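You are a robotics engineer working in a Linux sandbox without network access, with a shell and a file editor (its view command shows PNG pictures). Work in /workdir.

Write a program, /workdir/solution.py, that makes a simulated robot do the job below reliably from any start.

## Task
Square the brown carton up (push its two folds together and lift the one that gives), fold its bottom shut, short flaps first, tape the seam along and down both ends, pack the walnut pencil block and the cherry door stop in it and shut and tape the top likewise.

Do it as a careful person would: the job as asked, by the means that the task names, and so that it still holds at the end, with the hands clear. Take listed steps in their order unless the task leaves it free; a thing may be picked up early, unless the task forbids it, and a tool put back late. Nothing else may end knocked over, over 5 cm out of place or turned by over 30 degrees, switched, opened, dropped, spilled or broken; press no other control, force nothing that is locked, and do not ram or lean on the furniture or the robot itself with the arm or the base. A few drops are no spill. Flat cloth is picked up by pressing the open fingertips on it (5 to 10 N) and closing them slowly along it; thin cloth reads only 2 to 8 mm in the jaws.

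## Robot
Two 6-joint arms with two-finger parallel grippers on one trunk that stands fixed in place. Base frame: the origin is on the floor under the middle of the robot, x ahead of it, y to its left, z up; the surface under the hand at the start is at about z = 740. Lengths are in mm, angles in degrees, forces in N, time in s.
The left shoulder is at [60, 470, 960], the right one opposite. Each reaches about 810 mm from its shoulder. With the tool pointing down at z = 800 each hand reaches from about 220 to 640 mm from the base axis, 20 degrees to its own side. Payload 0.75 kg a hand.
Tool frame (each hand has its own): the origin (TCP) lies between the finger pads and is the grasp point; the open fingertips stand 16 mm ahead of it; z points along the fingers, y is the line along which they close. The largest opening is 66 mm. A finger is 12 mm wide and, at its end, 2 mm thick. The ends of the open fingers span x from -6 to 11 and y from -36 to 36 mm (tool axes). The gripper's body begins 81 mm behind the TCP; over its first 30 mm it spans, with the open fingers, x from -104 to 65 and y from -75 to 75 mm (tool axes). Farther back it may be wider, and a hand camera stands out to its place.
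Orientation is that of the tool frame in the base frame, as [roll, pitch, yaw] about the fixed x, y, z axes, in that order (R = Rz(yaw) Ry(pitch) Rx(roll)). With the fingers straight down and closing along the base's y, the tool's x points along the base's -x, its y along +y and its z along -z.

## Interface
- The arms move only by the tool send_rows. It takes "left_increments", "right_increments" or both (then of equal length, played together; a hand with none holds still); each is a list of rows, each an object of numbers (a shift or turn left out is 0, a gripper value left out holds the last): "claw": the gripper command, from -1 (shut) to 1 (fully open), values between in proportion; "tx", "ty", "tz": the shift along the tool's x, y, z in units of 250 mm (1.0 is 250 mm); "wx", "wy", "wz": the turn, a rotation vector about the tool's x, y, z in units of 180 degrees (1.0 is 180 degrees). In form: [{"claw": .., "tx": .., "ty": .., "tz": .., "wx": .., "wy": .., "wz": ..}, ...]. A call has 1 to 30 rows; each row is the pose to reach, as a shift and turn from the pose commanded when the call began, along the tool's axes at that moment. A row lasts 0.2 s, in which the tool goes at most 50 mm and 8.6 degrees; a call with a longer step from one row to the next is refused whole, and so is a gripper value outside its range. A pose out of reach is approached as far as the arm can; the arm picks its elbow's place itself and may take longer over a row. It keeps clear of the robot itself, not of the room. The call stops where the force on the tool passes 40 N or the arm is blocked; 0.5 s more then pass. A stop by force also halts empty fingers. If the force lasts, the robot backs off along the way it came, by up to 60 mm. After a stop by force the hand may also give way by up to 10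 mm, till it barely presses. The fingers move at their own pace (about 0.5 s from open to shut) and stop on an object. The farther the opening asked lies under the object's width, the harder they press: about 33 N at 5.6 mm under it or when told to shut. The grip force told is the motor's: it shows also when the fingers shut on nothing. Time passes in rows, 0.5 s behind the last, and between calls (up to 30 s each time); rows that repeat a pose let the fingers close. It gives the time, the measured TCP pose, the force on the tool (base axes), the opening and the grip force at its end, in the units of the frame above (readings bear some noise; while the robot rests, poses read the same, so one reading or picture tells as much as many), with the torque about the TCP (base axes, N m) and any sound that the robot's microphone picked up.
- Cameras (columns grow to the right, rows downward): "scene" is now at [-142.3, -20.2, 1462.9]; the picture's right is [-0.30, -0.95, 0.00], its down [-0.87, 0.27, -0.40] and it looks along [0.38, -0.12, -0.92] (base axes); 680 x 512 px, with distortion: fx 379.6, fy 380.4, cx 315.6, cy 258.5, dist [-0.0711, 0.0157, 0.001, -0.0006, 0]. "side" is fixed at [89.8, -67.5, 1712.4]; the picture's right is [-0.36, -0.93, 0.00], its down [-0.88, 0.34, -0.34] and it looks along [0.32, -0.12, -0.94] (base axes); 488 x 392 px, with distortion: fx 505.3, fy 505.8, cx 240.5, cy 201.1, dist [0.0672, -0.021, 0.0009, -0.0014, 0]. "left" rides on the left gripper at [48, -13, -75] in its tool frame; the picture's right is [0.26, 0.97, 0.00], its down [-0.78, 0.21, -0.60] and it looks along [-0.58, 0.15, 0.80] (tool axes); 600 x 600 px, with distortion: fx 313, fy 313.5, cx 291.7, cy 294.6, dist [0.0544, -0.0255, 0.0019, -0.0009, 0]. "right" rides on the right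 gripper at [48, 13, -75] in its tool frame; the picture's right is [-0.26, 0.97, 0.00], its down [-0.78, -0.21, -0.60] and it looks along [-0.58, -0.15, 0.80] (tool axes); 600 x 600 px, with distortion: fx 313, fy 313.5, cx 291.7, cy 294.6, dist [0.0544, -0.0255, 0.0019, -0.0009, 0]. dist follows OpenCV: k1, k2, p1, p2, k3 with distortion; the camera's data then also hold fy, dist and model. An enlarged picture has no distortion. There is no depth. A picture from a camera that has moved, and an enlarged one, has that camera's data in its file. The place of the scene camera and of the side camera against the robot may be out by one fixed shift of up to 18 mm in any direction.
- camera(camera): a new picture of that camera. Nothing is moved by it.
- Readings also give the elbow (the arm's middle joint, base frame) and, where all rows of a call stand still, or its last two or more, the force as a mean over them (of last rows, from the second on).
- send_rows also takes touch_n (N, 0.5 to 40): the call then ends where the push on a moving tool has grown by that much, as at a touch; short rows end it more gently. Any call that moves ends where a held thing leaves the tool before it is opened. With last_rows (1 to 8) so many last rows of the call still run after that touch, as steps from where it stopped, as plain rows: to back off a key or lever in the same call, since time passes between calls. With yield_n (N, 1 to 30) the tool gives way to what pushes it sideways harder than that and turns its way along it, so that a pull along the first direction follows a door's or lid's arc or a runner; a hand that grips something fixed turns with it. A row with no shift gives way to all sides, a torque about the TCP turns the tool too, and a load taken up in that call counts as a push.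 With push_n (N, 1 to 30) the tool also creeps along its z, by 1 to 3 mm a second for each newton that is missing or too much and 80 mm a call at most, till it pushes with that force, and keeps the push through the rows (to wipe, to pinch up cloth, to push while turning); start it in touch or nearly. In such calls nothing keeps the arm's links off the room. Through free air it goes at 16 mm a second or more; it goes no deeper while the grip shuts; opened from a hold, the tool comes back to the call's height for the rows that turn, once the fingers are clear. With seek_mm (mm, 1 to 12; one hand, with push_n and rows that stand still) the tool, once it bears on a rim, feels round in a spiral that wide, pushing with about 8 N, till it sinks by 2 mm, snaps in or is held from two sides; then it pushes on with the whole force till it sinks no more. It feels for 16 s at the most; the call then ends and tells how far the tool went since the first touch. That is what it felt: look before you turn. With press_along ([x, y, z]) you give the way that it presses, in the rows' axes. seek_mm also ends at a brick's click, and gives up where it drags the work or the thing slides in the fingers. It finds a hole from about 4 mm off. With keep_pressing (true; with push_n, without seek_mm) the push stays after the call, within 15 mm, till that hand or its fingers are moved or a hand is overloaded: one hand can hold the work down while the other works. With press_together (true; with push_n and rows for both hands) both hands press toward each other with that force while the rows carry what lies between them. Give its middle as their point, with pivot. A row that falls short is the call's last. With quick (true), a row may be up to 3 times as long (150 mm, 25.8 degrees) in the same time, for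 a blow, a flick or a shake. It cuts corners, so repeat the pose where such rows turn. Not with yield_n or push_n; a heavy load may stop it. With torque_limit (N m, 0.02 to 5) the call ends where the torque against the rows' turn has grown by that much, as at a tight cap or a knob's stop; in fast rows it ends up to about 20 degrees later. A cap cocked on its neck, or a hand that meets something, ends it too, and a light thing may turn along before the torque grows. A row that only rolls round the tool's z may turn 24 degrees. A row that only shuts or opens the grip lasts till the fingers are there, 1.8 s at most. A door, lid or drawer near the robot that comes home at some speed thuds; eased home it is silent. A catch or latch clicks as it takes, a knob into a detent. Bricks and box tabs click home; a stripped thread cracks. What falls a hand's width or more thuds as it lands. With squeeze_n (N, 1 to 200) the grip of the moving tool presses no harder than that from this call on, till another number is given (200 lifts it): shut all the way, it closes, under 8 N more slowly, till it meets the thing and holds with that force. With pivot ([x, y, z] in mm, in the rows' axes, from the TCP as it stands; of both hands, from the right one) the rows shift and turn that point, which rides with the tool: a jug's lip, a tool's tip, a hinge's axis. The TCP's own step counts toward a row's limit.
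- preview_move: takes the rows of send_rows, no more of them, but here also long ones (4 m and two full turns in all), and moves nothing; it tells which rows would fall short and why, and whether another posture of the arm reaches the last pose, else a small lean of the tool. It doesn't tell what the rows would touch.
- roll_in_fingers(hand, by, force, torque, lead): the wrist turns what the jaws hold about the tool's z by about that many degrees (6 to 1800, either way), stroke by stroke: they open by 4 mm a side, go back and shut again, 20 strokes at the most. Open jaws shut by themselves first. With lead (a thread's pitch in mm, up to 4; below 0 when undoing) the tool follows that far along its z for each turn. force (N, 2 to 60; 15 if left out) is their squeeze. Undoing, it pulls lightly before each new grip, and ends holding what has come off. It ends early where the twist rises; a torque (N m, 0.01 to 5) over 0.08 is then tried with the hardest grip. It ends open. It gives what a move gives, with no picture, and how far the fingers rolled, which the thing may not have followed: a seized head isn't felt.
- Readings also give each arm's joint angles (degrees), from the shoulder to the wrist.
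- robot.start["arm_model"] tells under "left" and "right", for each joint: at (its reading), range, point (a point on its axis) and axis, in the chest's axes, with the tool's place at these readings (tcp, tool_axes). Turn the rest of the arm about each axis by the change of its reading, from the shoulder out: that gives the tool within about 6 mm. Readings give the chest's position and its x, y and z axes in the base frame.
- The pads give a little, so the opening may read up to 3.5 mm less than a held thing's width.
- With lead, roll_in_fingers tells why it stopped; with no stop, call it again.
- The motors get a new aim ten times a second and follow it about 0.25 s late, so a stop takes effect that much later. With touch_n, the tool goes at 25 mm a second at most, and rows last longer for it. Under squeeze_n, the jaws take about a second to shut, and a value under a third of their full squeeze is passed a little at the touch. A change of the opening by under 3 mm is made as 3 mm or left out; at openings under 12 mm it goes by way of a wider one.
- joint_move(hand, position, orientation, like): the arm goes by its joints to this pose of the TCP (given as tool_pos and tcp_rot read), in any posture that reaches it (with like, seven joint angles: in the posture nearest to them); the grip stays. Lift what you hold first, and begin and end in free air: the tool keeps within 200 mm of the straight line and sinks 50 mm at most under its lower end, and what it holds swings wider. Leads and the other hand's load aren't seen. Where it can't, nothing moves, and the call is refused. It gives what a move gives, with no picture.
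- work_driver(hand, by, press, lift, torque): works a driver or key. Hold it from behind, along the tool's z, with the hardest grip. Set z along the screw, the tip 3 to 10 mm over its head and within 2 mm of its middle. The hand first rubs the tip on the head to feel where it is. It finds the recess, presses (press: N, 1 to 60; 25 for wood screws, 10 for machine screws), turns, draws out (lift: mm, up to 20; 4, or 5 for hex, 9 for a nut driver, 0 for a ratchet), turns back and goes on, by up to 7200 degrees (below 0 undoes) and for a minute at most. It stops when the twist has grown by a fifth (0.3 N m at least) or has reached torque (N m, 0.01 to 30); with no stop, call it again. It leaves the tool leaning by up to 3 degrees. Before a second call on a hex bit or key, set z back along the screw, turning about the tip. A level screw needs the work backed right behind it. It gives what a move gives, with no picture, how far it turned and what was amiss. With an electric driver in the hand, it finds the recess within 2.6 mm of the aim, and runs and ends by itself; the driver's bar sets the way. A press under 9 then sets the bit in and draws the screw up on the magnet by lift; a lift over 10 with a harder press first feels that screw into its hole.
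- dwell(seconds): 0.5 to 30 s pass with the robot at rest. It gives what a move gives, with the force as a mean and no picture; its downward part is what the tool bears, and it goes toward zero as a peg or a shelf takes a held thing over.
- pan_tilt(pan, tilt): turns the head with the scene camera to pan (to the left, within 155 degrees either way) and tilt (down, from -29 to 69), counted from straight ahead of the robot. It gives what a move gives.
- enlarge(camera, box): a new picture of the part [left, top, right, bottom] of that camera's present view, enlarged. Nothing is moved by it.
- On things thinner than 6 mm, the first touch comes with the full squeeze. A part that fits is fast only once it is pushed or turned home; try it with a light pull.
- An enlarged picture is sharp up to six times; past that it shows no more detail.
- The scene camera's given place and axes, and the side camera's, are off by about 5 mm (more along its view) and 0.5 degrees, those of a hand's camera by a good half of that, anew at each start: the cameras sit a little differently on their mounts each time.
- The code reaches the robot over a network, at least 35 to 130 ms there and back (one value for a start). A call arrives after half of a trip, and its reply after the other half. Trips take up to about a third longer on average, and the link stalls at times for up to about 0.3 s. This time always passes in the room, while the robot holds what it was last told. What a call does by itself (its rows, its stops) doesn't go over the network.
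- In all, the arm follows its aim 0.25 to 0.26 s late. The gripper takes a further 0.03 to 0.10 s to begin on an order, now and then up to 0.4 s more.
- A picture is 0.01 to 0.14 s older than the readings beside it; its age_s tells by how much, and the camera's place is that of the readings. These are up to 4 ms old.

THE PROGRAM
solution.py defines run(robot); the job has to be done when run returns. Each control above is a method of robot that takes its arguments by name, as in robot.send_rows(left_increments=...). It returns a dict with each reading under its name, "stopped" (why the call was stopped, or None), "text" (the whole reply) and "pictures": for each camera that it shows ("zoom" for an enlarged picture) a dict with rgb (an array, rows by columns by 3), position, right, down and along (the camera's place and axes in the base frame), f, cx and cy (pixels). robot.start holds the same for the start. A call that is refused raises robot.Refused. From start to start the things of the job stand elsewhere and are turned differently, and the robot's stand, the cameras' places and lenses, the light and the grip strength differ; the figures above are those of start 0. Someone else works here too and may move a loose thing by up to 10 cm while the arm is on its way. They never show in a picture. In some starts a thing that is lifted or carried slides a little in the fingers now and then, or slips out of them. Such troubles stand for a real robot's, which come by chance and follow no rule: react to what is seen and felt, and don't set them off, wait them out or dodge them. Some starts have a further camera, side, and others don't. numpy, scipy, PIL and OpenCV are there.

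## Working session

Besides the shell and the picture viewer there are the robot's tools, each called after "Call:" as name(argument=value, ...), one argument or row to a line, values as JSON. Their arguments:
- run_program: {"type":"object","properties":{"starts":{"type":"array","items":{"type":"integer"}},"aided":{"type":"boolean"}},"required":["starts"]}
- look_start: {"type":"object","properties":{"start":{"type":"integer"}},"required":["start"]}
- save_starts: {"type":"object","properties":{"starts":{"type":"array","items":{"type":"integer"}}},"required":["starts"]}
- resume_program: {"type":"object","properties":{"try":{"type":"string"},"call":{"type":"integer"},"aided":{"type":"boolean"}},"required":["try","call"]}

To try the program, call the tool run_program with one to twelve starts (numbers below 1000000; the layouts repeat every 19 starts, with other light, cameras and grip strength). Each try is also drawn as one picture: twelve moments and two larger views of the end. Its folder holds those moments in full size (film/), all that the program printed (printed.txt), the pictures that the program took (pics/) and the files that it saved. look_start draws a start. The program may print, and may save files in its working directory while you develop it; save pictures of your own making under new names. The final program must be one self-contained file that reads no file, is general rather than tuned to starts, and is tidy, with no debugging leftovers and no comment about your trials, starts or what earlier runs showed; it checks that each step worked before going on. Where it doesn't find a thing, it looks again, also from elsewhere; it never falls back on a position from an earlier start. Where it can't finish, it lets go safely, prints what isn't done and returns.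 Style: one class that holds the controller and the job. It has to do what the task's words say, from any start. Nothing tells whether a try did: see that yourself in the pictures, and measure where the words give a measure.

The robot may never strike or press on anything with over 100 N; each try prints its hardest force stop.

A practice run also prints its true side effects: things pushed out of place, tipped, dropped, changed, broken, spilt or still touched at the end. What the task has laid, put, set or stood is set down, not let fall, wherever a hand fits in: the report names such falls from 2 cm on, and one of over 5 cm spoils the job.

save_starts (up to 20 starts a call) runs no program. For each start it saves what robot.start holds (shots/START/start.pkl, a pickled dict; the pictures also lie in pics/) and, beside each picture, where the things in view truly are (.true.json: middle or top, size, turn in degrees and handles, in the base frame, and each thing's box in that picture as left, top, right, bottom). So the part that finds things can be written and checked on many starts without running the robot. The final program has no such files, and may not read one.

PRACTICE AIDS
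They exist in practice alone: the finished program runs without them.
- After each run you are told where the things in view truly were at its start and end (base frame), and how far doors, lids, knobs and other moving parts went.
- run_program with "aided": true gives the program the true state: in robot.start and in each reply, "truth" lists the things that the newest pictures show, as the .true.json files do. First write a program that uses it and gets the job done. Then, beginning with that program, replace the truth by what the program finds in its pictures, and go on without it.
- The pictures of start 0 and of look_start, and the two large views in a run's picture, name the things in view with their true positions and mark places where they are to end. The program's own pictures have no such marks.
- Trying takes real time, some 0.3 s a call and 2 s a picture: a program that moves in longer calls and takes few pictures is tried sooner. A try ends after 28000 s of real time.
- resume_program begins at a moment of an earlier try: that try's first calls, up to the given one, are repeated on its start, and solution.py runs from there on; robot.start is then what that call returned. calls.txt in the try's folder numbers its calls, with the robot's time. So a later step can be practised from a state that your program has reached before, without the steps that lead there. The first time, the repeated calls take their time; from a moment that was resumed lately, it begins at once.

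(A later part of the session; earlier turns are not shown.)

View /tmp/m.png

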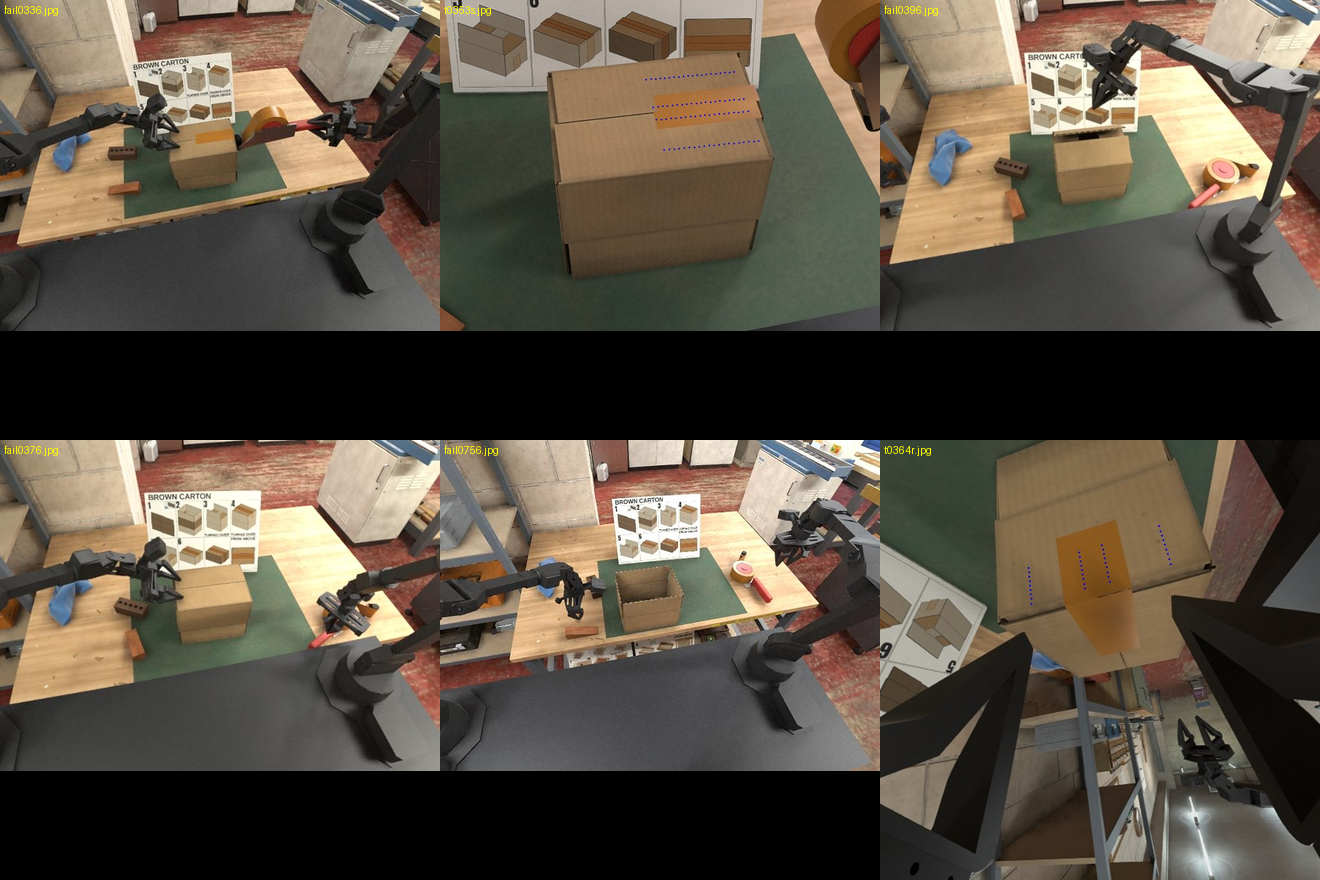

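```bash
cd /workdir; wc -l src/*.py; ls; ls dev; ls -d runs/* 2>/dev/null | tail -5; cat src/p6*.py
```

```text
   219 src/p1.py
   369 src/p2.py
   324 src/p3.py
   169 src/p4.py
   324 src/p5.py
   304 src/p6.py
   143 src/p7.py
    68 src/p9.py
  1920 total
dev
pics
runs
shots
solution.py
src
start0
a1.py
a2.py
a3.py
a4.py
a5.py
a6.py
a7.py
b.sh
b1.py
b2.py
b3.py
b4.py
b5.py
b6.py
b7.py
c1.py
c2.py
core.py
dr.py
dry.py
ds.py
dv.py
e1.py
e10.py
e11.py
e12.py
e13.py
e14.py
e15.py
e16.py
e17.py
e18.py
e19.py
e2.py
e20.py
e21.py
e22.py
e23.py
e24.py
e25.py
e26.py
e27.py
e28.py
e29.py
e3.py
e30.py
e31.py
e32.py
e33.py
e34.py
e35.py
e36.py
e37.py
e38.py
e39.py
e4.py
e40.py
e41.py
e42.py
e43.py
e5.py
e6.py
e7.py
e8.py
e9.py
ex1.py
f1.py
f2.py
fitk.py
g1.py
g2.py
gl.sh
gt.py
h1.py
h2.py
h3.py
it.py
lay.pkl
lay.py
lg.sh
m.sh
mk.sh
mont.py
nt.py
pt.py
r1.py
r2.py
r3.py
rect.py
st.py
t1.py
toolview.py
vis.py
vt.py
x1.py
runs/091_start124
runs/091_start126
runs/092_start114
runs/092_start117
runs/092_start124

    # ------------------------------------------------------------ shutting the flaps

    def flaps(self):
        """Look at the upper flaps. Taped ones are known to be shut; the tape's edges would pass for theirs."""
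        taped = any(flap['index'] in self.taped for flap in mouth(self.things['carton']).values())
        return mouth(self.find('carton', folds=2., flaps=0. if taped else 10.))

    def crease_short_flaps(self):
        """Pinch each short flap and bend it in; pushing on upright ones would fold the whole carton flat."""
        for side in ('left', 'right'):
            flap = self.flaps()[side]
            if flap['angle'] > 12:
                continue

            def at(angle, back, lean):
                point, edgeward, _ = on_flap(flap, angle, 42 + back, -CARD / 2)
                return tip_at(point + 18 * ahead, frame(sin(lean) * ahead - cos(lean) * edgeward, -ahead))

            ahead, angles = unit(np.cross(flap['out'], UP)) * np.sign(flap['out'][1]), np.linspace(flap['angle'], 52, 7)
            way = self.choose('right', ([at(angles[0], 52, lean)] + [at(angle, 0, lean) for angle in angles]
                                        + [at(26, 0, lean), at(26, 56, lean)] for lean in (10, 15, 20, 25, 5)), ('carton',), 50)
            if not way:
                raise RuntimeError('a short flap is out of reach')
            self.travel('right', way[0], 50)
            self.still_there('carton')
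            self.move(12, right=way[1])
            self.grasp('right', .8, 8)
            self.move(8, {'right': -3 * UP}, right=way[2:-2])
            self.call('dwell', seconds=1.5)
            self.move(10, {'right': 0 * UP}, right=way[-2])
            self.grip(right=36.)
            self.expect({flap['index']: 23})
            self.move(15, right=way[-1])

    def fold_short_flaps(self):
        """Push both short flaps in at once, and hold them so far down that they stay level."""
        for attempt in range(5):
            flaps = self.flaps()
            start = min(flaps[hand]['angle'] for hand in HANDS)
            if start > 85 - 2 * attempt:
                return

            def at(hand, angle, off=0.):
                point, _, normal = on_flap(flaps[hand], angle, np.interp(angle, (30, 60, 110), (58, 48, 36)), off)
                return touching(point, normal, pointing(heading(-flaps[hand]['out']), np.interp(angle, (100, 135), (42, 57))))

            for hand in HANDS:
                self.travel(hand, at(hand, start, 22), 20)
            self.still_there('carton', flaps=10.)
            for angles in np.split(np.linspace(start, 134, 15), 3):
                self.move(8, {hand: -6 * on_flap(flaps[hand], angles[-1], 0)[2] for hand in HANDS},
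                          **{hand: [at(hand, angle) for angle in angles] for hand in HANDS})
            self.call('dwell', seconds=4)
            self.expect({flaps[hand]['index']: 88 for hand in HANDS})
            self.relax(**{hand: [at(hand, 110), at(hand, 85), at(hand, 60), at(hand, 20, 45)] for hand in HANDS})
        raise RuntimeError('the short flaps spring open')

    @staticmethod
    def pinching(flap, end, angle, back=0.):
        """The pose in which a hand pinches a long flap from its own end. Unlike a push, a pinch doesn't shove the light carton."""
        point, edgeward, _ = on_flap(flap, angle, 44, -CARD / 2)
        lean = 28 if end[1] > 0 else 20
        axes = frame(-cos(lean) * end - sin(lean) * edgeward, -np.sign(end[1]) * edgeward)
        return tip_at(point + 72 * end - back * axes[:, 2], axes)

    def fold_near_flap(self):
        """With the right hand on the short flaps, the left folds the near long flap over them."""
        flaps = self.flaps()
        if flaps['near']['angle'] > 30:
            return
        at = functools.partial(self.pinching, flaps['near'], flaps['left']['out'])
        hold = tip_at((flaps['left']['hinge'] + flaps['right']['hinge']) / 2 + 25 * flaps['far']['out'], frame(-UP, flaps['near']['out']))
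        self.travel('right', shifted(hold, 60 * UP), FULL_OPENING)
        self.travel('left', at(flaps['near']['angle'], 70), 46)
        self.still_there('carton', flaps=10.)
        self.move(8, {'right': -4 * UP}, right=shifted(hold, -5 * UP))
        self.move(12, left=at(flaps['near']['angle']))
        self.grasp('left', .8, 8)
        self.move(8, left=[at(angle) for angle in np.linspace(flaps['near']['angle'], 76, 7)[1:]])
        self.relax(20, right=shifted(hold, 110 * UP + 8 * flaps['far']['out']))
        self.move(8, left=at(64))
        self.expect({flaps['near']['index']: 60, flaps['left']['index']: 88, flaps['right']['index']: 88})

    def fold_far_flap(self):
        flaps = self.flaps()
        if flaps['far']['angle'] > 30:
            return
        at = functools.partial(self.pinching, flaps['far'], flaps['right']['out'])
        self.travel('right', at(flaps['far']['angle'], 70), 46)
        self.move(12, right=at(flaps['far']['angle']))
        self.grasp('right', .8, 8)
        self.move(8, right=[at(angle) for angle in np.linspace(flaps['far']['angle'], 72, 7)[1:]])
        self.call('dwell', seconds=2)
        self.release_flap('right', 'far')

    def release_flap(self, hand, side):
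        """Let a pinched long flap come back to where it rests, and only then let go; else it drags on a finger."""
        flaps = mouth(self.things['carton'])
        at = functools.partial(self.pinching, flaps[side], flaps[hand]['out'])
        self.move(8, **{hand: [at(58), at(44)]})
        self.grip(**{hand: 30.})
        self.expect({flaps[side]['index']: 38})
        self.move(15, **{hand: at(44, 75)})

    def shut_long_flaps(self):
        """Press the far flap down with the right hand, and let the left take over both."""
        flaps = self.flaps()
        far, left = flaps['far'], flaps['left']['out']
        if min(far['angle'], flaps['near']['angle']) < 25:
            raise RuntimeError('the long flaps spring open')
        if far['angle'] < 72:
            def at(angle, axes, off=0.):
                point, _, normal = on_flap(far, angle, np.interp(angle, (45, 90), (60, 48)), off)
                return touching(point - 15 * left, normal, axes)

            way = self.choose('right', ([at(far['angle'], axes, 20)] + [at(angle, axes) for angle in np.linspace(far['angle'], 90, 5)]
                                        for bearing in (110, 90, 70) for dip in (55, 65) for axes in [pointing(bearing, dip)]), ('carton',), 0)
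            if not way:
                raise RuntimeError('the far flap is out of reach')
            self.travel('right', way[0], 0)
            self.move(7, {'right': -8 * UP}, right=way[1:])
            self.press(right=-12 * UP)
            self.expect({far['index']: 90})
        if not self.opening['left'] and self.width('left') > .8:
            self.release_flap('left', 'near')
        self.hold_shut()
        if self.push['right'].any():
            self.relax(right=shifted(self.aim('right'), 60 * UP - 30 * left))

    def hold_shut(self):
        """Press the left hand's open fingertips on both long flaps, near the carton's left end."""
        flaps = self.flaps()
        near, left = flaps['near'], flaps['left']['out']
        axes = pointing(heading(-left), 35)

        def at(angle, off=0.):
            point = on_flap(near, angle, np.interp(angle, (30, 90), (58, 42.5)), off)[0]
            return tip_at(point + 82 * left, axes, 11, -34)

        start = min(near['angle'] - 8 * (near['angle'] < 72), flaps['far']['angle'], 88)
        self.travel('left', shifted(at(start, 14), 14 * UP), FULL_OPENING)
        self.move(7, {'left': -5 * UP}, left=[at(angle) for angle in np.linspace(start, 90, 5)])
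        self.press(left=-20 * UP)
        self.expect({flap['index']: 90 for flap in flaps.values()})

    # ------------------------------------------------------------ taping

    def see_gun(self, *cameras):
        """Note how the gun sits in the fingers; it may have swung about the line along which they close."""
        gun, tool, tried = self.things['tape gun'], self.pose('right'), []
        views, turns = [self.view(camera, gun) for camera in cameras], tool[1] * [2., 5., 2.]
        for swing in np.r_[0, np.arange(0, 131, 10) - self.gun_pivot()]:
            guess = dict(gun, pose=compose(tool, swung(self.held['right'][1], PADS, swing * LEFT)))
            spread = np.block([[tool[1] * [4., 1.5, 4.], np.cross(np.radians(turns.T), guess['pose'][0] - tool[0]).T], [np.zeros((3, 3)), turns]])
            tried.append(self.fitted(views, guess, spread))
        gun, match = max(tried, key=lambda found: found[1])
        if match < LEAST_MATCH['tape gun'] / 2:
            raise RuntimeError('the tape gun is not to be seen in the hand')
        self.things['tape gun'], self.held['right'] = gun, ('tape gun', compose(invert(tool), gun['pose']))

    def pick(self, hand, name, way, opening, least, most, centre=np.zeros(3)):
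        """Come along a way to a thing, and take hold of it. The jaws turn it square, with the given centre between them."""
        self.travel(hand, way[0], opening)
        self.still_there(name)
        self.move(10, **{hand: way[1]})
        self.settle(hand)
        self.grasp(hand, least, most)
        pose = compose(invert(self.pose(hand)), self.things[name]['pose'])
        across = pose[1][:, np.abs(pose[1][1]).argmax()]
        pose = swung(pose, PADS, np.degrees(np.cross(across * np.sign(across[1]), LEFT)))
        self.held[hand], self.taken_at[hand] = (name, shifted(pose, -LEFT * (pose[0] + pose[1] @ centre))), way[1]

    def gun_pivot(self):
        """How far the gun has swung in the fingers: 0 across them as it lay, 90 in line with them."""
        nose = self.held['right'][1][1][:, 0]
        return heading((-nose[0], nose[2]))

    def take_gun(self):
        """Take the tape gun by its handle, and let it swing down till it is in line with the fingers."""
        if not self.holds('right'):
            gun = self.find('tape gun')
            if not self.gun_home or not self.gun_out and self.steps(self.gun_home, gun['pose'], 30, 15) > 1:
                self.gun_home = gun['pose']  # if someone has moved it, that is its place now
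            hold = tip_at(compose(gun['pose'], (HANDLE, np.eye(3)))[0] * LEVEL + (TABLE + 20) * UP, pointing(heading(gun['pose'][1][:, 0]), 90))
            self.pick('right', 'tape gun', [shifted(hold, 65 * UP), hold], 56, 14, 30, HANDLE)
            self.gun_out = True
            self.nudge(14, right=290 * UP + 20 * gun['pose'][1][:, 0])
            self.see_gun('right')
        for _ in range(7):
            if self.gun_pivot() > 86:
                return
            turn = np.clip(90 - self.gun_pivot(), 8, 40)
            self.move(8, right=(self.aim('right')[0], self.aim('right')[1] @ spin(-turn * LEFT)))
            self.see_gun('right')
        raise RuntimeError('the tape gun does not swing into line')

    def put_gun_back(self):
        """Set the gun's nose on the table, and lower its handle while it swings back in the fingers."""
        self.see_gun('right', 'scene')
        upside_down = self.held['right'][1][1][1, 1] < 0
        pivot, nose = self.gun_pivot() - 180 * upside_down, compose(self.gun_home, (NOSE, np.eye(3)))[0]
        way = [compose(swung(self.gun_home, nose, 52 * share * self.gun_home[1][:, 1]),
                       invert(swung(self.held['right'][1], PADS, (share - 1) * pivot * LEFT))) for share in np.linspace(1, 0, 9)]
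        self.travel('right', shifted(way[0], 45 * UP))
        self.move(8, right=way[0])
        self.held['right'] = None
        self.things['tape gun'] = dict(self.things['tape gun'], pose=self.gun_home)
        self.move(10, right=way[1:])
        self.grip(right=56.)
        self.nudge(20, right=90 * UP)

    def return_gun(self):
        for _ in range(3):
            self.put_away()
            if self.steps(self.find('tape gun', shift=12., turn=6.)['pose'], self.gun_home, 30, 15) == 1:
                self.gun_out = False
                return
            self.take_gun()
        raise RuntimeError('the tape gun is not in its place')

    def shows_tape(self, view, line, across):
        """Whether the tape, yellower than the card, lies along a line of points and not beside it."""
        points = line + np.outer((-9, 9, -50, 50), across)[:, None]
        yellow = sample(view['log'], project(view['lens'], self.camera_pose(view), points))[..., 2]
        yellow = yellow > np.median(yellow[2:]) + .15
        return yellow[:2].mean() > .85 and yellow[2:].mean() < .2

    def check_seam(self, *ends):
        """See that the tape lies flat on both long flaps from the middle to these ends."""
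        flaps = mouth(self.find('carton', flaps=0.))
        view, middle = self.view('scene', self.things['carton']), (flaps['near']['hinge'] + flaps['far']['hinge']) / 2
        if not all(self.shows_tape(view, middle + np.outer(np.arange(0, 96, 5), flaps[end]['out']), flaps['far']['out']) for end in ends):
            raise RuntimeError('the tape does not hold the seam')

    def tail_holds(self):
        """Look with the right hand's camera whether the tape goes down the right end wall."""
        flaps = mouth(self.find('carton', flaps=0.))
        edge, out = flaps['right']['hinge'], flaps['right']['out']
        for dip, far in ((55, 40), (62, 75)):
            self.travel('right', tip_at(edge + far * out + 50 * UP, pointing(heading(-out), dip)), FULL_OPENING, False)
            if self.shows_tape(self.view('right'), edge - np.outer(np.arange(4, 37, 4), UP), flaps['far']['out']):
                return True
        return False

    def mend_tail(self):
        """Tape the right half again if the tape doesn't go down the wall."""
        if not self.tail_holds():
            for step in (self.shut_long_flaps, self.take_gun, self.tape_half, self.return_gun):
                step()
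            if not self.tail_holds():
                raise RuntimeError('the tape does not go down the end')
        self.park()

    def tear_off(self, out):
        """Draw the level gun away from the wall till the tape parts, and let it hang again."""
        self.sounds = ''
        self.relax(8, right=shifted(self.aim('right'), 125 * out))
        for _ in range(2):
            if 'snap' not in self.sounds:
                self.nudge(8, right=35 * out)
        roller = self.tip('right', self.aim('right'))
        self.move(14, right=shifted(swung(self.aim('right'), roller, 60 * np.cross(out, UP)), 30 * UP))

    def tape_half(self):
        """Tape the seam from its middle to the right end and down that wall, and tear the tape off."""
        flaps = self.flaps()
        if min(flaps[side]['angle'] for side in ('near', 'far')) < 82:
            raise RuntimeError('the long flaps are not shut')
        out = flaps['right']['out']
        edge = (flaps['near']['hinge'] + flaps['far']['hinge']) / 2 + (LONG + CARD) * out + CARD / 2 * UP

        def at(point, tilt):
            axes = spin(tilt * np.cross(UP, out)) @ np.column_stack([-UP, -out, np.cross(UP, out)])
            return compose((point - axes @ ROLLER, axes), invert(self.held['right'][1]))

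        start = edge - (LONG + CARD + 9) * out + ROLLER_RADIUS * UP
        self.travel('right', at(start + 35 * UP, 20))
        self.see_gun('right', 'scene')
        self.move(8, right=at(start + 16 * UP, 20))
        self.settle('right')
        self.move(5, right=at(start, 20))
        longer = self.press(right=-8 * UP)['right'] @ self.aim('right')[1]
        self.held['right'] = 'tape gun', shifted(self.held['right'][1], -longer)
        self.move(6, {'right': -9 * UP}, right=at(edge + ROLLER_RADIUS * UP - 22 * out, 20))
        self.move(4, right=at(edge + ROLLER_RADIUS * UP - (5 + np.clip(out @ self.overshoot('right'), -10, 15)) * out, 20))
        for angle in (20, 45, 70, 90):
            normal = cos(angle) * UP + sin(angle) * out
            self.move(8, {'right': -8 * normal}, right=at(edge + ROLLER_RADIUS * normal, 20 + .72 * angle))
        self.press(right=-11 * out)
        self.see_gun('right', 'scene')  # held level, it sags in the fingers
        self.nudge(5, right=((edge - self.tip('right', self.aim('right')))[2] - TAIL) * UP)
        self.tear_off(out)
        self.relax(left=shifted(self.aim('left'), 70 * UP))
        self.park('left')
        self.expect({flap['index']: 90 for flap in flaps.values()})
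        self.check_seam('right')
        self.taped.add(flaps['right']['index'])

    def face_untaped_end(self):
        """Turn the carton so that an end that still needs tape is on the right."""
        carton = self.find('carton', shift=12., turn=8.)
        end = next(flap for flap in map(mouth(carton).get, ('right', 'left')) if flap['index'] not in self.taped)
        self.swivel(heading(carton['pose'][1][:, 0]) - 90 - heading(end['out']), self.standing_place())
```

```bash
cd /workdir; cat src/p3.py src/p4.py
```

```text
# ---------------------------------------------------------------- the controller and the job

PARKED = {'left': tip_at(np.array([330., 330., 1000.]), pointing(-40, 70)),
          'right': tip_at(np.array([330., -600., 1000.]), pointing(0, 85))}
CLEARANCE = 22.
# Where to search for each thing: the middle and usual yaw, how far from it, and the turns to try
SEARCH = {'leaflet': ((700, -150, -90), (200, 300), range(-36, 37, 6)),
          'carton': ((400, -180, -90), (240, 400), range(-72, 73, 6)),
          'tape gun': ((430, -500, 0), (240, 320), range(-80, 81, 8)),
          'pencil block': ((440, 20, 0), (200, 420), range(0, 180, 12)),
          'door stop': ((440, 20, 0), (200, 420), range(0, 360, 12))}
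LEAST_MATCH = {'leaflet': .4, 'carton': .5, 'tape gun': .5, 'pencil block': .6, 'door stop': .55}
# Bearing, dip and roll of the hands for the calibration; they span the postures of the job
CALIBRATION_VIEWS = {'left': [(-70, 55, 0), (-80, 58, -85), (-105, 38, 0), (-70, 55, 70),
                              (-50, 75, 0), (-95, 30, -50), (-115, 55, 20), (-85, 42, 30)],
                     'right': [(0, 88, 0), (75, 55, 0), (90, 35, -80), (30, 50, 70),
                               (115, 55, 0), (50, 40, 0), (90, 70, -90), (65, 45, -90)]}
# Along each item: where it balances, and the ends by which it is lowered into the carton
ITEMS = {'pencil block': (0., -39., 39.), 'door stop': (-30., -44.)}
TAIL = 58.  # how far the tape goes down an end wall, as on the leaflet
ATTEMPTS = 4


class CartonPacker:
    """Moves the two arms, keeps track of the things, and does the job step by step."""

    def __init__(self, robot):
        self.robot, self.reading, self.sounds = robot, robot.start, ''
        self.errors, self.errors_cov = np.zeros(len(ERROR_SIZES)), np.diag(ERROR_SIZES ** 2)
        self.things, self.overview, self.taken_at = {}, None, {}
        self.gun_home, self.gun_out = None, False
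        self.squared, self.taped, self.lifted, self.packed = False, set(), set(), set()
        self.opening = {hand: float(robot.start[hand + '_gripper_width']) for hand in HANDS}
        self.held = dict.fromkeys(HANDS)  # a thing's name and its pose in tool axes
        self.sent, self.goal, self.lean, self.trim, self.push = {}, {}, {}, {}, {}
        self.start_afresh()

    # ------------------------------------------------------------ readings

    def call(self, control, **arguments):
        reply = getattr(self.robot, control)(**arguments)
        if 'left_tool_pos' in reply:
            self.reading = reply
        self.sounds += ' '.join(line for line in reply.get('text', '').splitlines() if line.startswith('heard'))
        for hand in HANDS:
            if self.held[hand]:
                name, pose = self.held[hand]
                self.things[name] = dict(self.things[name], pose=compose(self.pose(hand), pose))
        return reply

    def joints(self, hand):
        return np.delete(np.array(self.reading[hand + '_joint angles'], float), 2)

    def width(self, hand):
        return self.reading[hand + '_gripper_width']

    def read_pose(self, hand):
        R = Rotation.from_euler('xyz', self.reading[hand + '_tcp_rot'], degrees=True).as_matrix()
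        return np.array(self.reading[hand + '_tool_pos'], float), R

    def arm(self, hand, joints, errors=None):
        """Where the tool and the joints truly are at these joint readings."""
        error = (self.errors if errors is None else errors)[ERRORS_OF[hand]]
        pose, points, axes = forward(hand, joints + error[:6])
        return shifted(pose, error[6:9]), points + error[6:9], axes

    def pose(self, hand):
        return self.arm(hand, self.joints(hand))[0]

    def joints_for(self, hand, pose):
        """The joint readings at which the tool truly has this pose; None if it is too far."""
        error = self.errors[ERRORS_OF[hand]]
        joints = inverse(hand, shifted(pose, -error[6:9]))
        return None if joints is None else joints - error[:6]

    def start_afresh(self):
        """Take the present poses as the commanded ones, as the robot does at the start and after a stop."""
        for hand in HANDS:
            self.sent[hand], self.goal[hand] = self.read_pose(hand), self.joints(hand)
            self.lean[hand], self.trim[hand], self.push[hand] = np.zeros(6), np.zeros(6), np.zeros(3)

    def aim(self, hand):
        return self.arm(hand, self.goal[hand])[0]

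    def holds(self, hand):
        return self.held[hand] and self.held[hand][0]

    def tip(self, hand, pose):
        """What a hand touches things with at this pose: its fingertips, or the tape gun's roller."""
        offset = compose(self.held[hand][1], (ROLLER, np.eye(3)))[0] if self.holds(hand) == 'tape gun' else 16 * UP
        return pose[0] + pose[1] @ offset

    def overshoot(self, hand):
        return self.tip(hand, self.pose(hand)) - self.tip(hand, self.aim(hand))

    # ------------------------------------------------------------ moving

    def commands(self, hand, track, push):
        """The poses to command so that the soft, rubbing joints follow a track while the tool's push goes over
        to the given one."""
        poses, before = [], self.push[hand]
        for k, joints in enumerate(track):
            self.lean[hand] = np.clip(self.lean[hand] + (joints - self.goal[hand]) / .15, -1, 1)
            self.goal[hand], self.push[hand] = joints, before + (push - before) * (k + 1) / len(track)
            pose, points, axes = self.arm(hand, joints)
            falling, rising = JOINT_LAG.copy()
            falling[1] *= ((points[2] + 1.5 * points[3] - 2.5 * points[0]) @ np.cross(axes[1], UP)) / 1000
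            lag = falling + (rising - falling) * (self.lean[hand] + 1) / 2
            torques = np.cross(axes, self.tip(hand, pose) - points) @ self.push[hand] / 1000
            order = joints - lag + self.trim[hand] + np.degrees(torques / JOINT_STIFFNESS)
            poses.append(forward(hand, np.clip(order, JOINT_RANGE[0] - [0, 0, 6, 0, 0, 0], JOINT_RANGE[1]))[0])
        return poses

    def follow(self, tracks, push=None, opening=None):
        """Play joint tracks of one or both hands. push and opening are given by hand; both last beyond the call."""
        count, push = max(map(len, tracks.values())), dict(self.push, **push or {})
        self.opening.update(opening or {})
        self.play({hand: self.commands(hand, track + track[-1:] * (count - len(track)), push[hand]) for hand, track in tracks.items()})

    def play(self, orders):
        """Command lists of poses, by hand, in rows that are short enough."""
        rows = [{hand: self.sent[hand] for hand in orders}]
        for poses in zip(*orders.values()):
            legs = {hand: (rows[-1][hand], pose) for hand, pose in zip(orders, poses)}
            parts = max(self.steps(*leg, 45, 8) for leg in legs.values())
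            rows += [{hand: between(*leg, (k + 1) / parts) for hand, leg in legs.items()} for k in range(parts)]
        for first in range(1, len(rows), 30):
            batch = rows[first:first + 30]
            stopped = self.call('send_rows', **{hand + '_increments': self.increments(hand, [row[hand] for row in batch])
                                                for hand in orders})['stopped']
            freed = re.search(r'row (\d+) \((\w+) hand\): the held thing left', stopped or '')
            if freed and self.opening[freed[2]]:  # open fingers were only wedged apart
                rest = {hand: [row.get(hand, self.sent[hand]) for row in rows[first + int(freed[1]) - 1:]] for hand in HANDS}
                self.sent = {hand: self.read_pose(hand) for hand in HANDS}
                return self.play(rest)
            self.sent.update(batch[-1])
            if stopped:
                self.start_afresh()
            for hand in HANDS:
                if self.held[hand] and (self.width(hand) < 12 or freed and freed[2] == hand):
                    name, self.held[hand] = self.holds(hand), None
                    position, R = self.things[name]['pose']
                    self.things[name] = lying(name, *position[:2], heading(R[:, 1]) - 90)
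                    raise RuntimeError('the %s has slipped out of the hand' % name)
            if stopped:
                raise RuntimeError('a move was stopped: ' + stopped)

    def increments(self, hand, poses):
        rows, claw = [], 2 * self.opening[hand] / FULL_OPENING - 1
        for pose in poses:
            shift, R = compose(invert(self.sent[hand]), pose)
            values = np.r_[shift / 250, turn_of(R) / 180, np.clip(claw, -1, 1)].tolist()
            rows.append(dict(zip(('tx', 'ty', 'tz', 'wx', 'wy', 'wz', 'claw'), values)))
        return rows

    @staticmethod
    def steps(a, b, length, angle):
        return max(1, math.ceil(norm(b[0] - a[0]) / length), math.ceil(norm(turn_of(a[1].T @ b[1])) / angle))

    def tracks(self, ways, step):
        """Joint tracks along straight lines through each hand's poses, in step with each other; None if a hand
        can't follow its way."""
        tracks = {hand: [] for hand in ways}
        for k in range(max(map(len, ways.values())) - 1):
            legs = {hand: way[k:k + 2] for hand, way in ways.items() if k + 1 < len(way)}
            count = max(self.steps(*leg, step, min(6, step / 2)) for leg in legs.values())
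            for hand, leg in legs.items():
                tracks[hand] += [self.joints_for(hand, between(*leg, (j + 1) / count)) for j in range(count)]
        for track in tracks.values():
            if min(map(leeway, track)) < -1.5 or np.abs(np.diff(track, axis=0)).max(initial=0) > 60:
                return None
        return tracks

    def move(self, step=12, push=None, opening=None, **ways):
        """Move hands in straight lines to a pose, or through a list of poses; step is the way of a row."""
        ways = {hand: [self.aim(hand)] + (way if isinstance(way, list) else [way]) for hand, way in ways.items()}
        tracks = self.tracks(ways, step)
        if not tracks:
            raise RuntimeError('a move is out of reach')
        self.follow(tracks, push, opening)

    def nudge(self, step=12, push=None, **offsets):
        self.move(step, push, **{hand: shifted(self.aim(hand), offset) for hand, offset in offsets.items()})

    def bear(self, **pushes):
        """Change the force with which hands press, where they are."""
        self.follow({hand: [self.goal[hand]] * 3 for hand in pushes}, push=pushes)

    def grip(self, **openings):
        self.follow({hand: [self.goal[hand]] * 3 for hand in openings}, opening=openings)

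    def press(self, **pushes):
        """Press on what the hands are at, and move their aims to where it truly is; tells by how much, by hand."""
        self.bear(**pushes)
        moved = dict.fromkeys(pushes, np.zeros(3))
        for _ in range(4):
            offsets = {hand: unit(push) * (unit(push) @ self.overshoot(hand)) for hand, push in pushes.items()}
            if max(map(norm, offsets.values())) < 2:
                return moved
            self.nudge(4, **offsets)
            moved = {hand: moved[hand] + offsets[hand] for hand in pushes}
        raise RuntimeError('a hand found nothing to press on')

    def relax(self, step=12, opening=None, **ways):
        """Stop pressing, and then move away."""
        self.follow({hand: [self.goal[hand]] * 2 for hand in ways}, push=dict.fromkeys(ways, np.zeros(3)), opening=opening)
        self.move(step, **ways)

    def grasp(self, hand, least, most):
        self.grip(**{hand: 0.})
        if not least < self.width(hand) < most:
            raise RuntimeError('the %s hand missed its hold' % hand)

    def settle(self, *hands):
        """In free air: take out what the joints still fall short of their goal."""
        for _ in range(3):
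            off = [hand for hand in hands if self.steps(self.pose(hand), self.aim(hand), 1.5, .7) > 1]
            if not off:
                return
            for hand in off:
                short = self.goal[hand] - self.joints(hand)
                lean = np.where(np.abs(short) > .12, np.sign(short), self.lean[hand])
                self.trim[hand] = np.clip(self.trim[hand] + short * np.where(lean == self.lean[hand], 1, .3), -4, 4)
                self.lean[hand] = lean
            self.follow({hand: [self.goal[hand]] for hand in off})

    # ------------------------------------------------------------ keeping clear

    def arm_boxes(self, hand):
        pose, points, axes = self.arm(hand, self.joints(hand))
        return placed(pose, hand_boxes(hand, self.width(hand))) + limb_boxes(points, axes)

    def thing_boxes(self, *spared):
        """The room that the things take. Spare things by name, and the carton's bodies by number."""
        return [box for name, thing in self.things.items() if name not in spared
                for k, box in enumerate(boxes_of(thing)) if name != 'carton' or k not in spared]

    def obstacles(self, hand, spared=()):
        """What a hand must keep clear of. Until the things are found, that is all the room they might take."""
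        spared += (self.holds(hand),)
        boxes = [BASE_PLATE] + self.thing_boxes(*spared)
        boxes += [] if 'table' in spared else [TABLE_TOP]
        boxes += [] if 'arm' in spared else self.arm_boxes(HANDS[hand == 'left'])
        if 'leaflet' not in self.things:
            boxes += [block((150, 900), (-900, 900), (TABLE, 840)), block((660, 900), (-550, 250), (TABLE, 1010))]
        return boxes

    def clearances(self, hand, track, boxes, opening=None):
        """How near the hand, what it holds and the forearm come to the boxes at each point of a track."""
        points = hand_skin(hand, round(self.opening[hand] if opening is None else opening))
        if self.held[hand]:
            name, pose = self.held[hand]
            points = np.vstack([points, skin(boxes_of(dict(self.things[name], pose=pose)))])
        arms = [self.arm(hand, joints) for joints in track]
        forearms = [np.linspace(arm[1][2], arm[1][3], 12) for arm in arms]
        return np.minimum(distance([points @ R.T + p for (p, R), _, _ in arms], boxes), distance(forearms, boxes, 100.) - 36)

    def ease(self, hand, way, spared=(), opening=None):
        """How well a hand can play a list of poses: 1 with room to spare in joints and space, 0 or less if not at all."""
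        tracks = self.tracks({hand: way[:1] + way}, 35)
        if not tracks:
            return -1.
        track = np.array(tracks[hand])
        room = self.clearances(hand, track, self.obstacles(hand, spared), opening).min()
        return min(1., min(map(leeway, track)) / 10, (track[:, 4].min() - 6) / 14, (room - 2) / 16)

    def choose(self, hand, ways, spared=(), opening=None):
        """The first of the ways that a hand plays with ease, else the easiest; None if it can play none."""
        best, chosen = 0., None
        for way in ways:
            ease = self.ease(hand, way, spared, opening)
            if ease > best + .05 * bool(chosen):
                best, chosen = ease, way
            if best > .94:
                break
        return chosen

    def detours(self, hand, start, end):
        """Lists of joint readings to go by: none at first, then ever bolder ones, back from and above both ends."""
        yield []
        rng = np.random.default_rng(0)
        for boldness in np.linspace(.3, 1.5, 400):
            vias = []
            for joints in (start, end):
                pose = self.arm(hand, joints)[0]
                offset = rng.uniform(0, 180) * UP - rng.uniform(0, 120) * pose[1][:, 2] + rng.normal(0, 50, 3) * LEVEL
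                via = self.joints_for(hand, shifted(pose, boldness * offset))
                if leeway(via) > 0 and rng.random() < .8:
                    vias.append(via)
            yield vias

    def free_track(self, hand, stops, boxes, opening, step):
        """The joint track through these readings if it keeps clear, else None. Near its ends less room will do."""
        track = stops[:1]
        for a, b in zip(stops, stops[1:]):
            track += list(np.linspace(a, b, 3 + int(norm((b - a) * [10, 10, 8, 6, 6, 5]) / step))[1:])
        gone = np.r_[0, np.cumsum(norm(np.diff([self.arm(hand, joints)[0][0] for joints in track], axis=0)))]
        room = self.clearances(hand, track, boxes, opening)
        needed = np.minimum(max(room[0], 0) + .15 * gone, max(room[-1], 0) + .15 * (gone[-1] - gone)) - 3
        return track if (room >= np.minimum(needed, CLEARANCE))[1:-1].all() else None

    def travel(self, hand, pose, opening=None, exact=True):
        """Go to a pose through free air, around whatever is in the way."""
        start, end = self.goal[hand], self.joints_for(hand, pose)
        if leeway(end) < 0:
            raise RuntimeError('the %s hand cannot reach' % hand)
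        boxes, opening = self.obstacles(hand), self.opening[hand] if opening is None else opening
        for vias in self.detours(hand, start, end):
            track = self.free_track(hand, [start] + vias + [end], boxes, opening, 28)
            if track and self.free_track(hand, [start] + vias + [end], boxes, opening, 7):
                break
        else:
            raise RuntimeError('the %s hand finds no free way' % hand)
        self.trim[hand], self.push[hand] = np.zeros(6), np.zeros(3)
        closing = [start] * 2 * (opening < self.opening[hand] - 10)
        self.follow({hand: closing + track[1:-1] + [(track[-2] + 2 * end) / 3, end]}, opening={hand: opening})
        if exact:
            self.settle(hand)

    def park(self, *hands):
        for hand in hands or HANDS:
            if norm(self.aim(hand)[0] - PARKED[hand][0]) > 40:
                self.travel(hand, PARKED[hand], exact=False)

    # ------------------------------------------------------------ looking

    def view(self, camera, thing=None):
        """Take a picture. The scene camera's is enlarged around the thing, if one is given."""
        if camera == 'scene' and thing:
            pixels = project(self.overview['lens'], self.camera_pose(self.overview), np.vstack(corners_of(thing)))
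            size = np.array(self.overview['log'].shape[1::-1])
            half = size * np.clip(((np.ptp(pixels, axis=0) + 50) / size).max(), 1 / 5, 1) / 2
            centre = np.clip((pixels.min(0) + pixels.max(0)) / 2, half, size - half)
            box = np.rint(np.r_[centre - half, centre + half]).astype(int).tolist()
            picture = self.call('enlarge', camera=camera, box=box)['pictures']['zoom']
        else:
            picture = self.call('camera', camera=camera)['pictures'][camera]
        U, _, V = np.linalg.svd(np.column_stack([picture['right'], picture['down'], picture['along']]))
        lens = (picture['f'], picture.get('fy', picture['f']), picture['cx'], picture['cy'], *picture.get('dist', [0] * 4)[:4])
        view = dict(camera=camera, log=log_colours(picture['rgb']), lens=lens, pose=(np.array(picture['position']), U @ V))
        view['screens'] = [BASE_PLATE] + self.thing_boxes(*[thing['name']] if thing else SEARCH)
        for hand in HANDS:
            view['screens'] += self.arm_boxes(hand)[:6 if hand == camera else None]
        if camera in HANDS:
            view['joints'] = self.joints(camera)
            view['pose'] = compose(invert(forward(camera, view['joints'])[0]), view['pose'])
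            return view
        if not thing:
            self.overview = dict(view, cast=self.colour_cast(view))
        return dict(view, log=view['log'] - self.overview['cast'])

    def colour_cast(self, view):
        """How the head's picture differs from the usual in brightness and colour, told by the robot's grey base plate."""
        plate = np.array(list(itertools.product((60, 100, 140), range(-250, 251, 50), [833.])))
        colours = sample(view['log'], project(view['lens'], self.camera_pose(view), plate)[None])[0]
        return (np.median(colours, axis=0) - (4.27, 0, 0)).astype(np.float32)

    def camera_pose(self, view, errors=None):
        errors = self.errors if errors is None else errors
        error = errors[ERRORS_OF[view['camera']]][-6:]
        pose = view['pose'][0] + error[:3], spin(error[3:]) @ view['pose'][1]
        return pose if view['camera'] == 'scene' else compose(self.arm(view['camera'], view['joints'], errors)[0], pose)

    def fitted(self, views, thing, spread):
        """The thing as it best fits the pictures, and how well. spread tells how it may differ from the guess."""
        views = [dict(view, seen_from=self.camera_pose(view)) for view in views]
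        spread = np.diag(spread) if np.ndim(spread) == 1 else spread
        result = fit(views, lambda x, view: (varied(thing, x), view['seen_from']), np.zeros(len(spread)), spread)
        return varied(thing, result['x']), result['match']

    @staticmethod
    def slack(thing, shift=7., turn=3., lift=1., tilt=.3, folds=.3, flaps=.5):
        """A spread for a fit. flaps counts for the carton's upper flaps, if it stands."""
        spread = [shift, shift, lift, tilt, tilt, turn]
        if thing['name'] == 'carton':
            top_up = thing['pose'][1][2, 1]
            spread += [folds] + [flaps if top_up < .7 else .5] * 4 + [flaps if top_up > -.7 else .5] * 4
        return np.array(spread)

    def flaps_swept(self, views, carton):
        """Try each upper flap through its whole range; their edges are too faint to guide the fit of the whole."""
        def merit(guess):
            probes = [probe(view, lambda x, v: (guess, self.camera_pose(v)), np.zeros(1), np.zeros((1, 1))) for view in views]
            return sum((polish([p], np.zeros(1), 1.5)[2] - .4).sum() for p in probes if p)

        for side in ('near', 'far', 'left', 'right'):
            flap = mouth(carton)[side]
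            if side in HANDS and mouth(carton)['far']['angle'] > 60:  # it is covered
                continue
            angles = np.arange(-24, 126 if side in HANDS else 94, 3.)
            if side == 'near':  # from the head it looks the same on both sides of 50 degrees
                angles = angles[(angles > 50) == (flap['angle'] > 50)]
            best = max(angles, key=lambda angle: merit(bent(carton, {flap['index']: angle})) - abs(angle - flap['angle']) / 25)
            carton = bent(carton, {flap['index']: best})
        return carton

    def see(self, name, cameras=('scene',), resting=True, **slack):
        """Look at a thing where it is expected, and note how it is; tells whether it was there."""
        guess = grounded(self.things[name]) if resting else self.things[name]
        views = [self.view(camera, guess) for camera in cameras]
        thing, match = self.fitted(views, guess, self.slack(guess, **slack))
        if slack.get('flaps', 0) > 5 and abs(thing['pose'][1][2, 1]) > .7 and match > .25:
            thing, match = self.fitted(views, self.flaps_swept(views, thing), self.slack(thing, 1., .5, .5, .1, .5, 1.5))
        if match >= LEAST_MATCH[name]:
            self.things[name] = thing
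        return match >= LEAST_MATCH[name]

    def search(self, guesses, reach, turns, view, **slack):
        """Search a picture for a thing around guesses of it; tells whether it was found. A match that would be
        mostly hidden counts for little."""
        name, camera = guesses[0]['name'], self.camera_pose(view)
        slack = dict(slack, shift=20. if name == 'leaflet' else 9., turn=5., lift=2.)
        view = dict(view, screens=view['screens'] + self.thing_boxes(name))
        tried = [self.fitted([view], place, self.slack(place, **slack)) for guess in guesses
                 for place in likely_places(view, camera, guess, reach, turns)]
        tried = [(thing, match * ramp(shadowed(skin(boxes_of(thing)), camera[0], view['screens']).mean(), .9, .5)) for thing, match in tried]
        thing, match = max(tried, key=lambda found: found[1])
        if match >= LEAST_MATCH[name]:
            self.things[name] = thing
        return match >= LEAST_MATCH[name]

    def guesses_of(self, name):
        """How a known thing may now lie, apart from a shift and a turn: the carton may have sprung or rolled."""
        thing = grounded(self.things[name])
        if name != 'carton':
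            return [thing]
        if not self.squared:
            return [thing] + [bent(thing, {0: shear}) for shear in (FLAT, 20, 40, 60, 80, 100)]
        return [grounded(dict(thing, pose=swung(thing['pose'], middle_of(thing), roll * thing['pose'][1][:, 0]))) for roll in (0, 90, -90)]

    def find(self, name, **slack):
        """Find a thing that rests on the table: where it was, near there, anywhere, and with the arms out of the way."""
        for attempt in range(3):
            known, (place, reach, turns) = name in self.things, SEARCH[name]
            if known and self.see(name, **slack):
                return self.things[name]
            view = self.view('scene')
            if not known:
                self.search([lying(name, *place)], reach, turns, view, **slack)
            elif not self.search(self.guesses_of(name), (150, 150), range(-48, 49, 8), view, **slack) and name != 'carton':
                self.search(ways_to_lie(name, *place), reach, range(0, 360, 12), view, **slack)
            if name in self.things and self.see(name, **slack):
                return self.things[name]
            self.stand_aside(attempt)
        raise RuntimeError('the %s is not to be seen' % name)

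    def stand_aside(self, attempt):
        """Take the free hands out of the head's view, to another place each time."""
        for hand in HANDS:
            if not self.held[hand] and not self.push[hand].any():
                self.travel(hand, shifted(PARKED[hand], attempt * (np.sign(SHOULDER[hand][1]) * 110 * LEFT + 40 * UP)), exact=False)

    def still_there(self, name, tolerance=5., **slack):
        """Look again just before touching a thing; fail if it was moved meanwhile."""
        before = self.things[name]
        if not self.see(name, **slack) or self.steps(before['pose'], self.things[name]['pose'], tolerance, tolerance) > 1:
            raise RuntimeError('the %s is no longer where it was' % name)

    def calibrate(self, count):
        """Find the errors of the arms' readings and of the cameras from views of the flat carton."""
        carton, size = self.find('carton'), len(self.errors)
        views = [self.view('scene', carton)]
        for hand in HANDS:
            for bearing, dip, roll in CALIBRATION_VIEWS[hand][:count]:
                R, side = pointing(bearing, dip, roll), np.sign(SHOULDER[hand][1])
                way = self.choose(hand, ([tip_at(middle_of(carton) + side * aside * LEFT - far * R[:, 2], R)]
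                                         for aside in (40, 110, 180) for far in (150, 200, 260, 330)
                                         if far * sin(dip) > 105), opening=FULL_OPENING)
                if way:
                    self.travel(hand, way[0], FULL_OPENING, exact=False)
                    views.append(self.view(hand, carton))
            self.park(hand)
            self.still_there('carton', 4.)

        def model(x, view):
            camera, wobble = self.camera_pose(view, x[:size]), x[size + 15:]
            return varied(carton, x[size:size + 15]), (camera[0] + wobble[:3], spin(wobble[3:]) @ camera[1])

        start = np.r_[self.errors, np.zeros(21)]
        prior = block_diag(np.linalg.cholesky(self.errors_cov), np.diag(self.slack(carton, 25., 2., 0., 0., .2, 0.)), np.zeros((6, 6)))
        x, cov, good = start, prior @ prior.T, []
        for view in views:
            sizes, modes = np.linalg.eigh(cov[:-6, :-6])
            spread = block_diag(modes * np.sqrt(np.where(sizes > 1e-6, sizes, 0)), np.diag([1.] * 3 + [.2] * 3))
            result = fit([view], model, np.r_[x[:-6], np.zeros(6)], spread, 3)
            if result['match'] > LEAST_MATCH['carton']:
                x, cov = result['x'], result['cov']
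                good.append(view)
        if min(sum(view['camera'] == hand for view in good) for hand in HANDS) < count // 2 - 1:
            raise RuntimeError('too few good views of the carton')
        self.errors, self.errors_cov = x[:size], cov[:size, :size]
        self.things['carton'] = varied(carton, x[size:size + 15])
```

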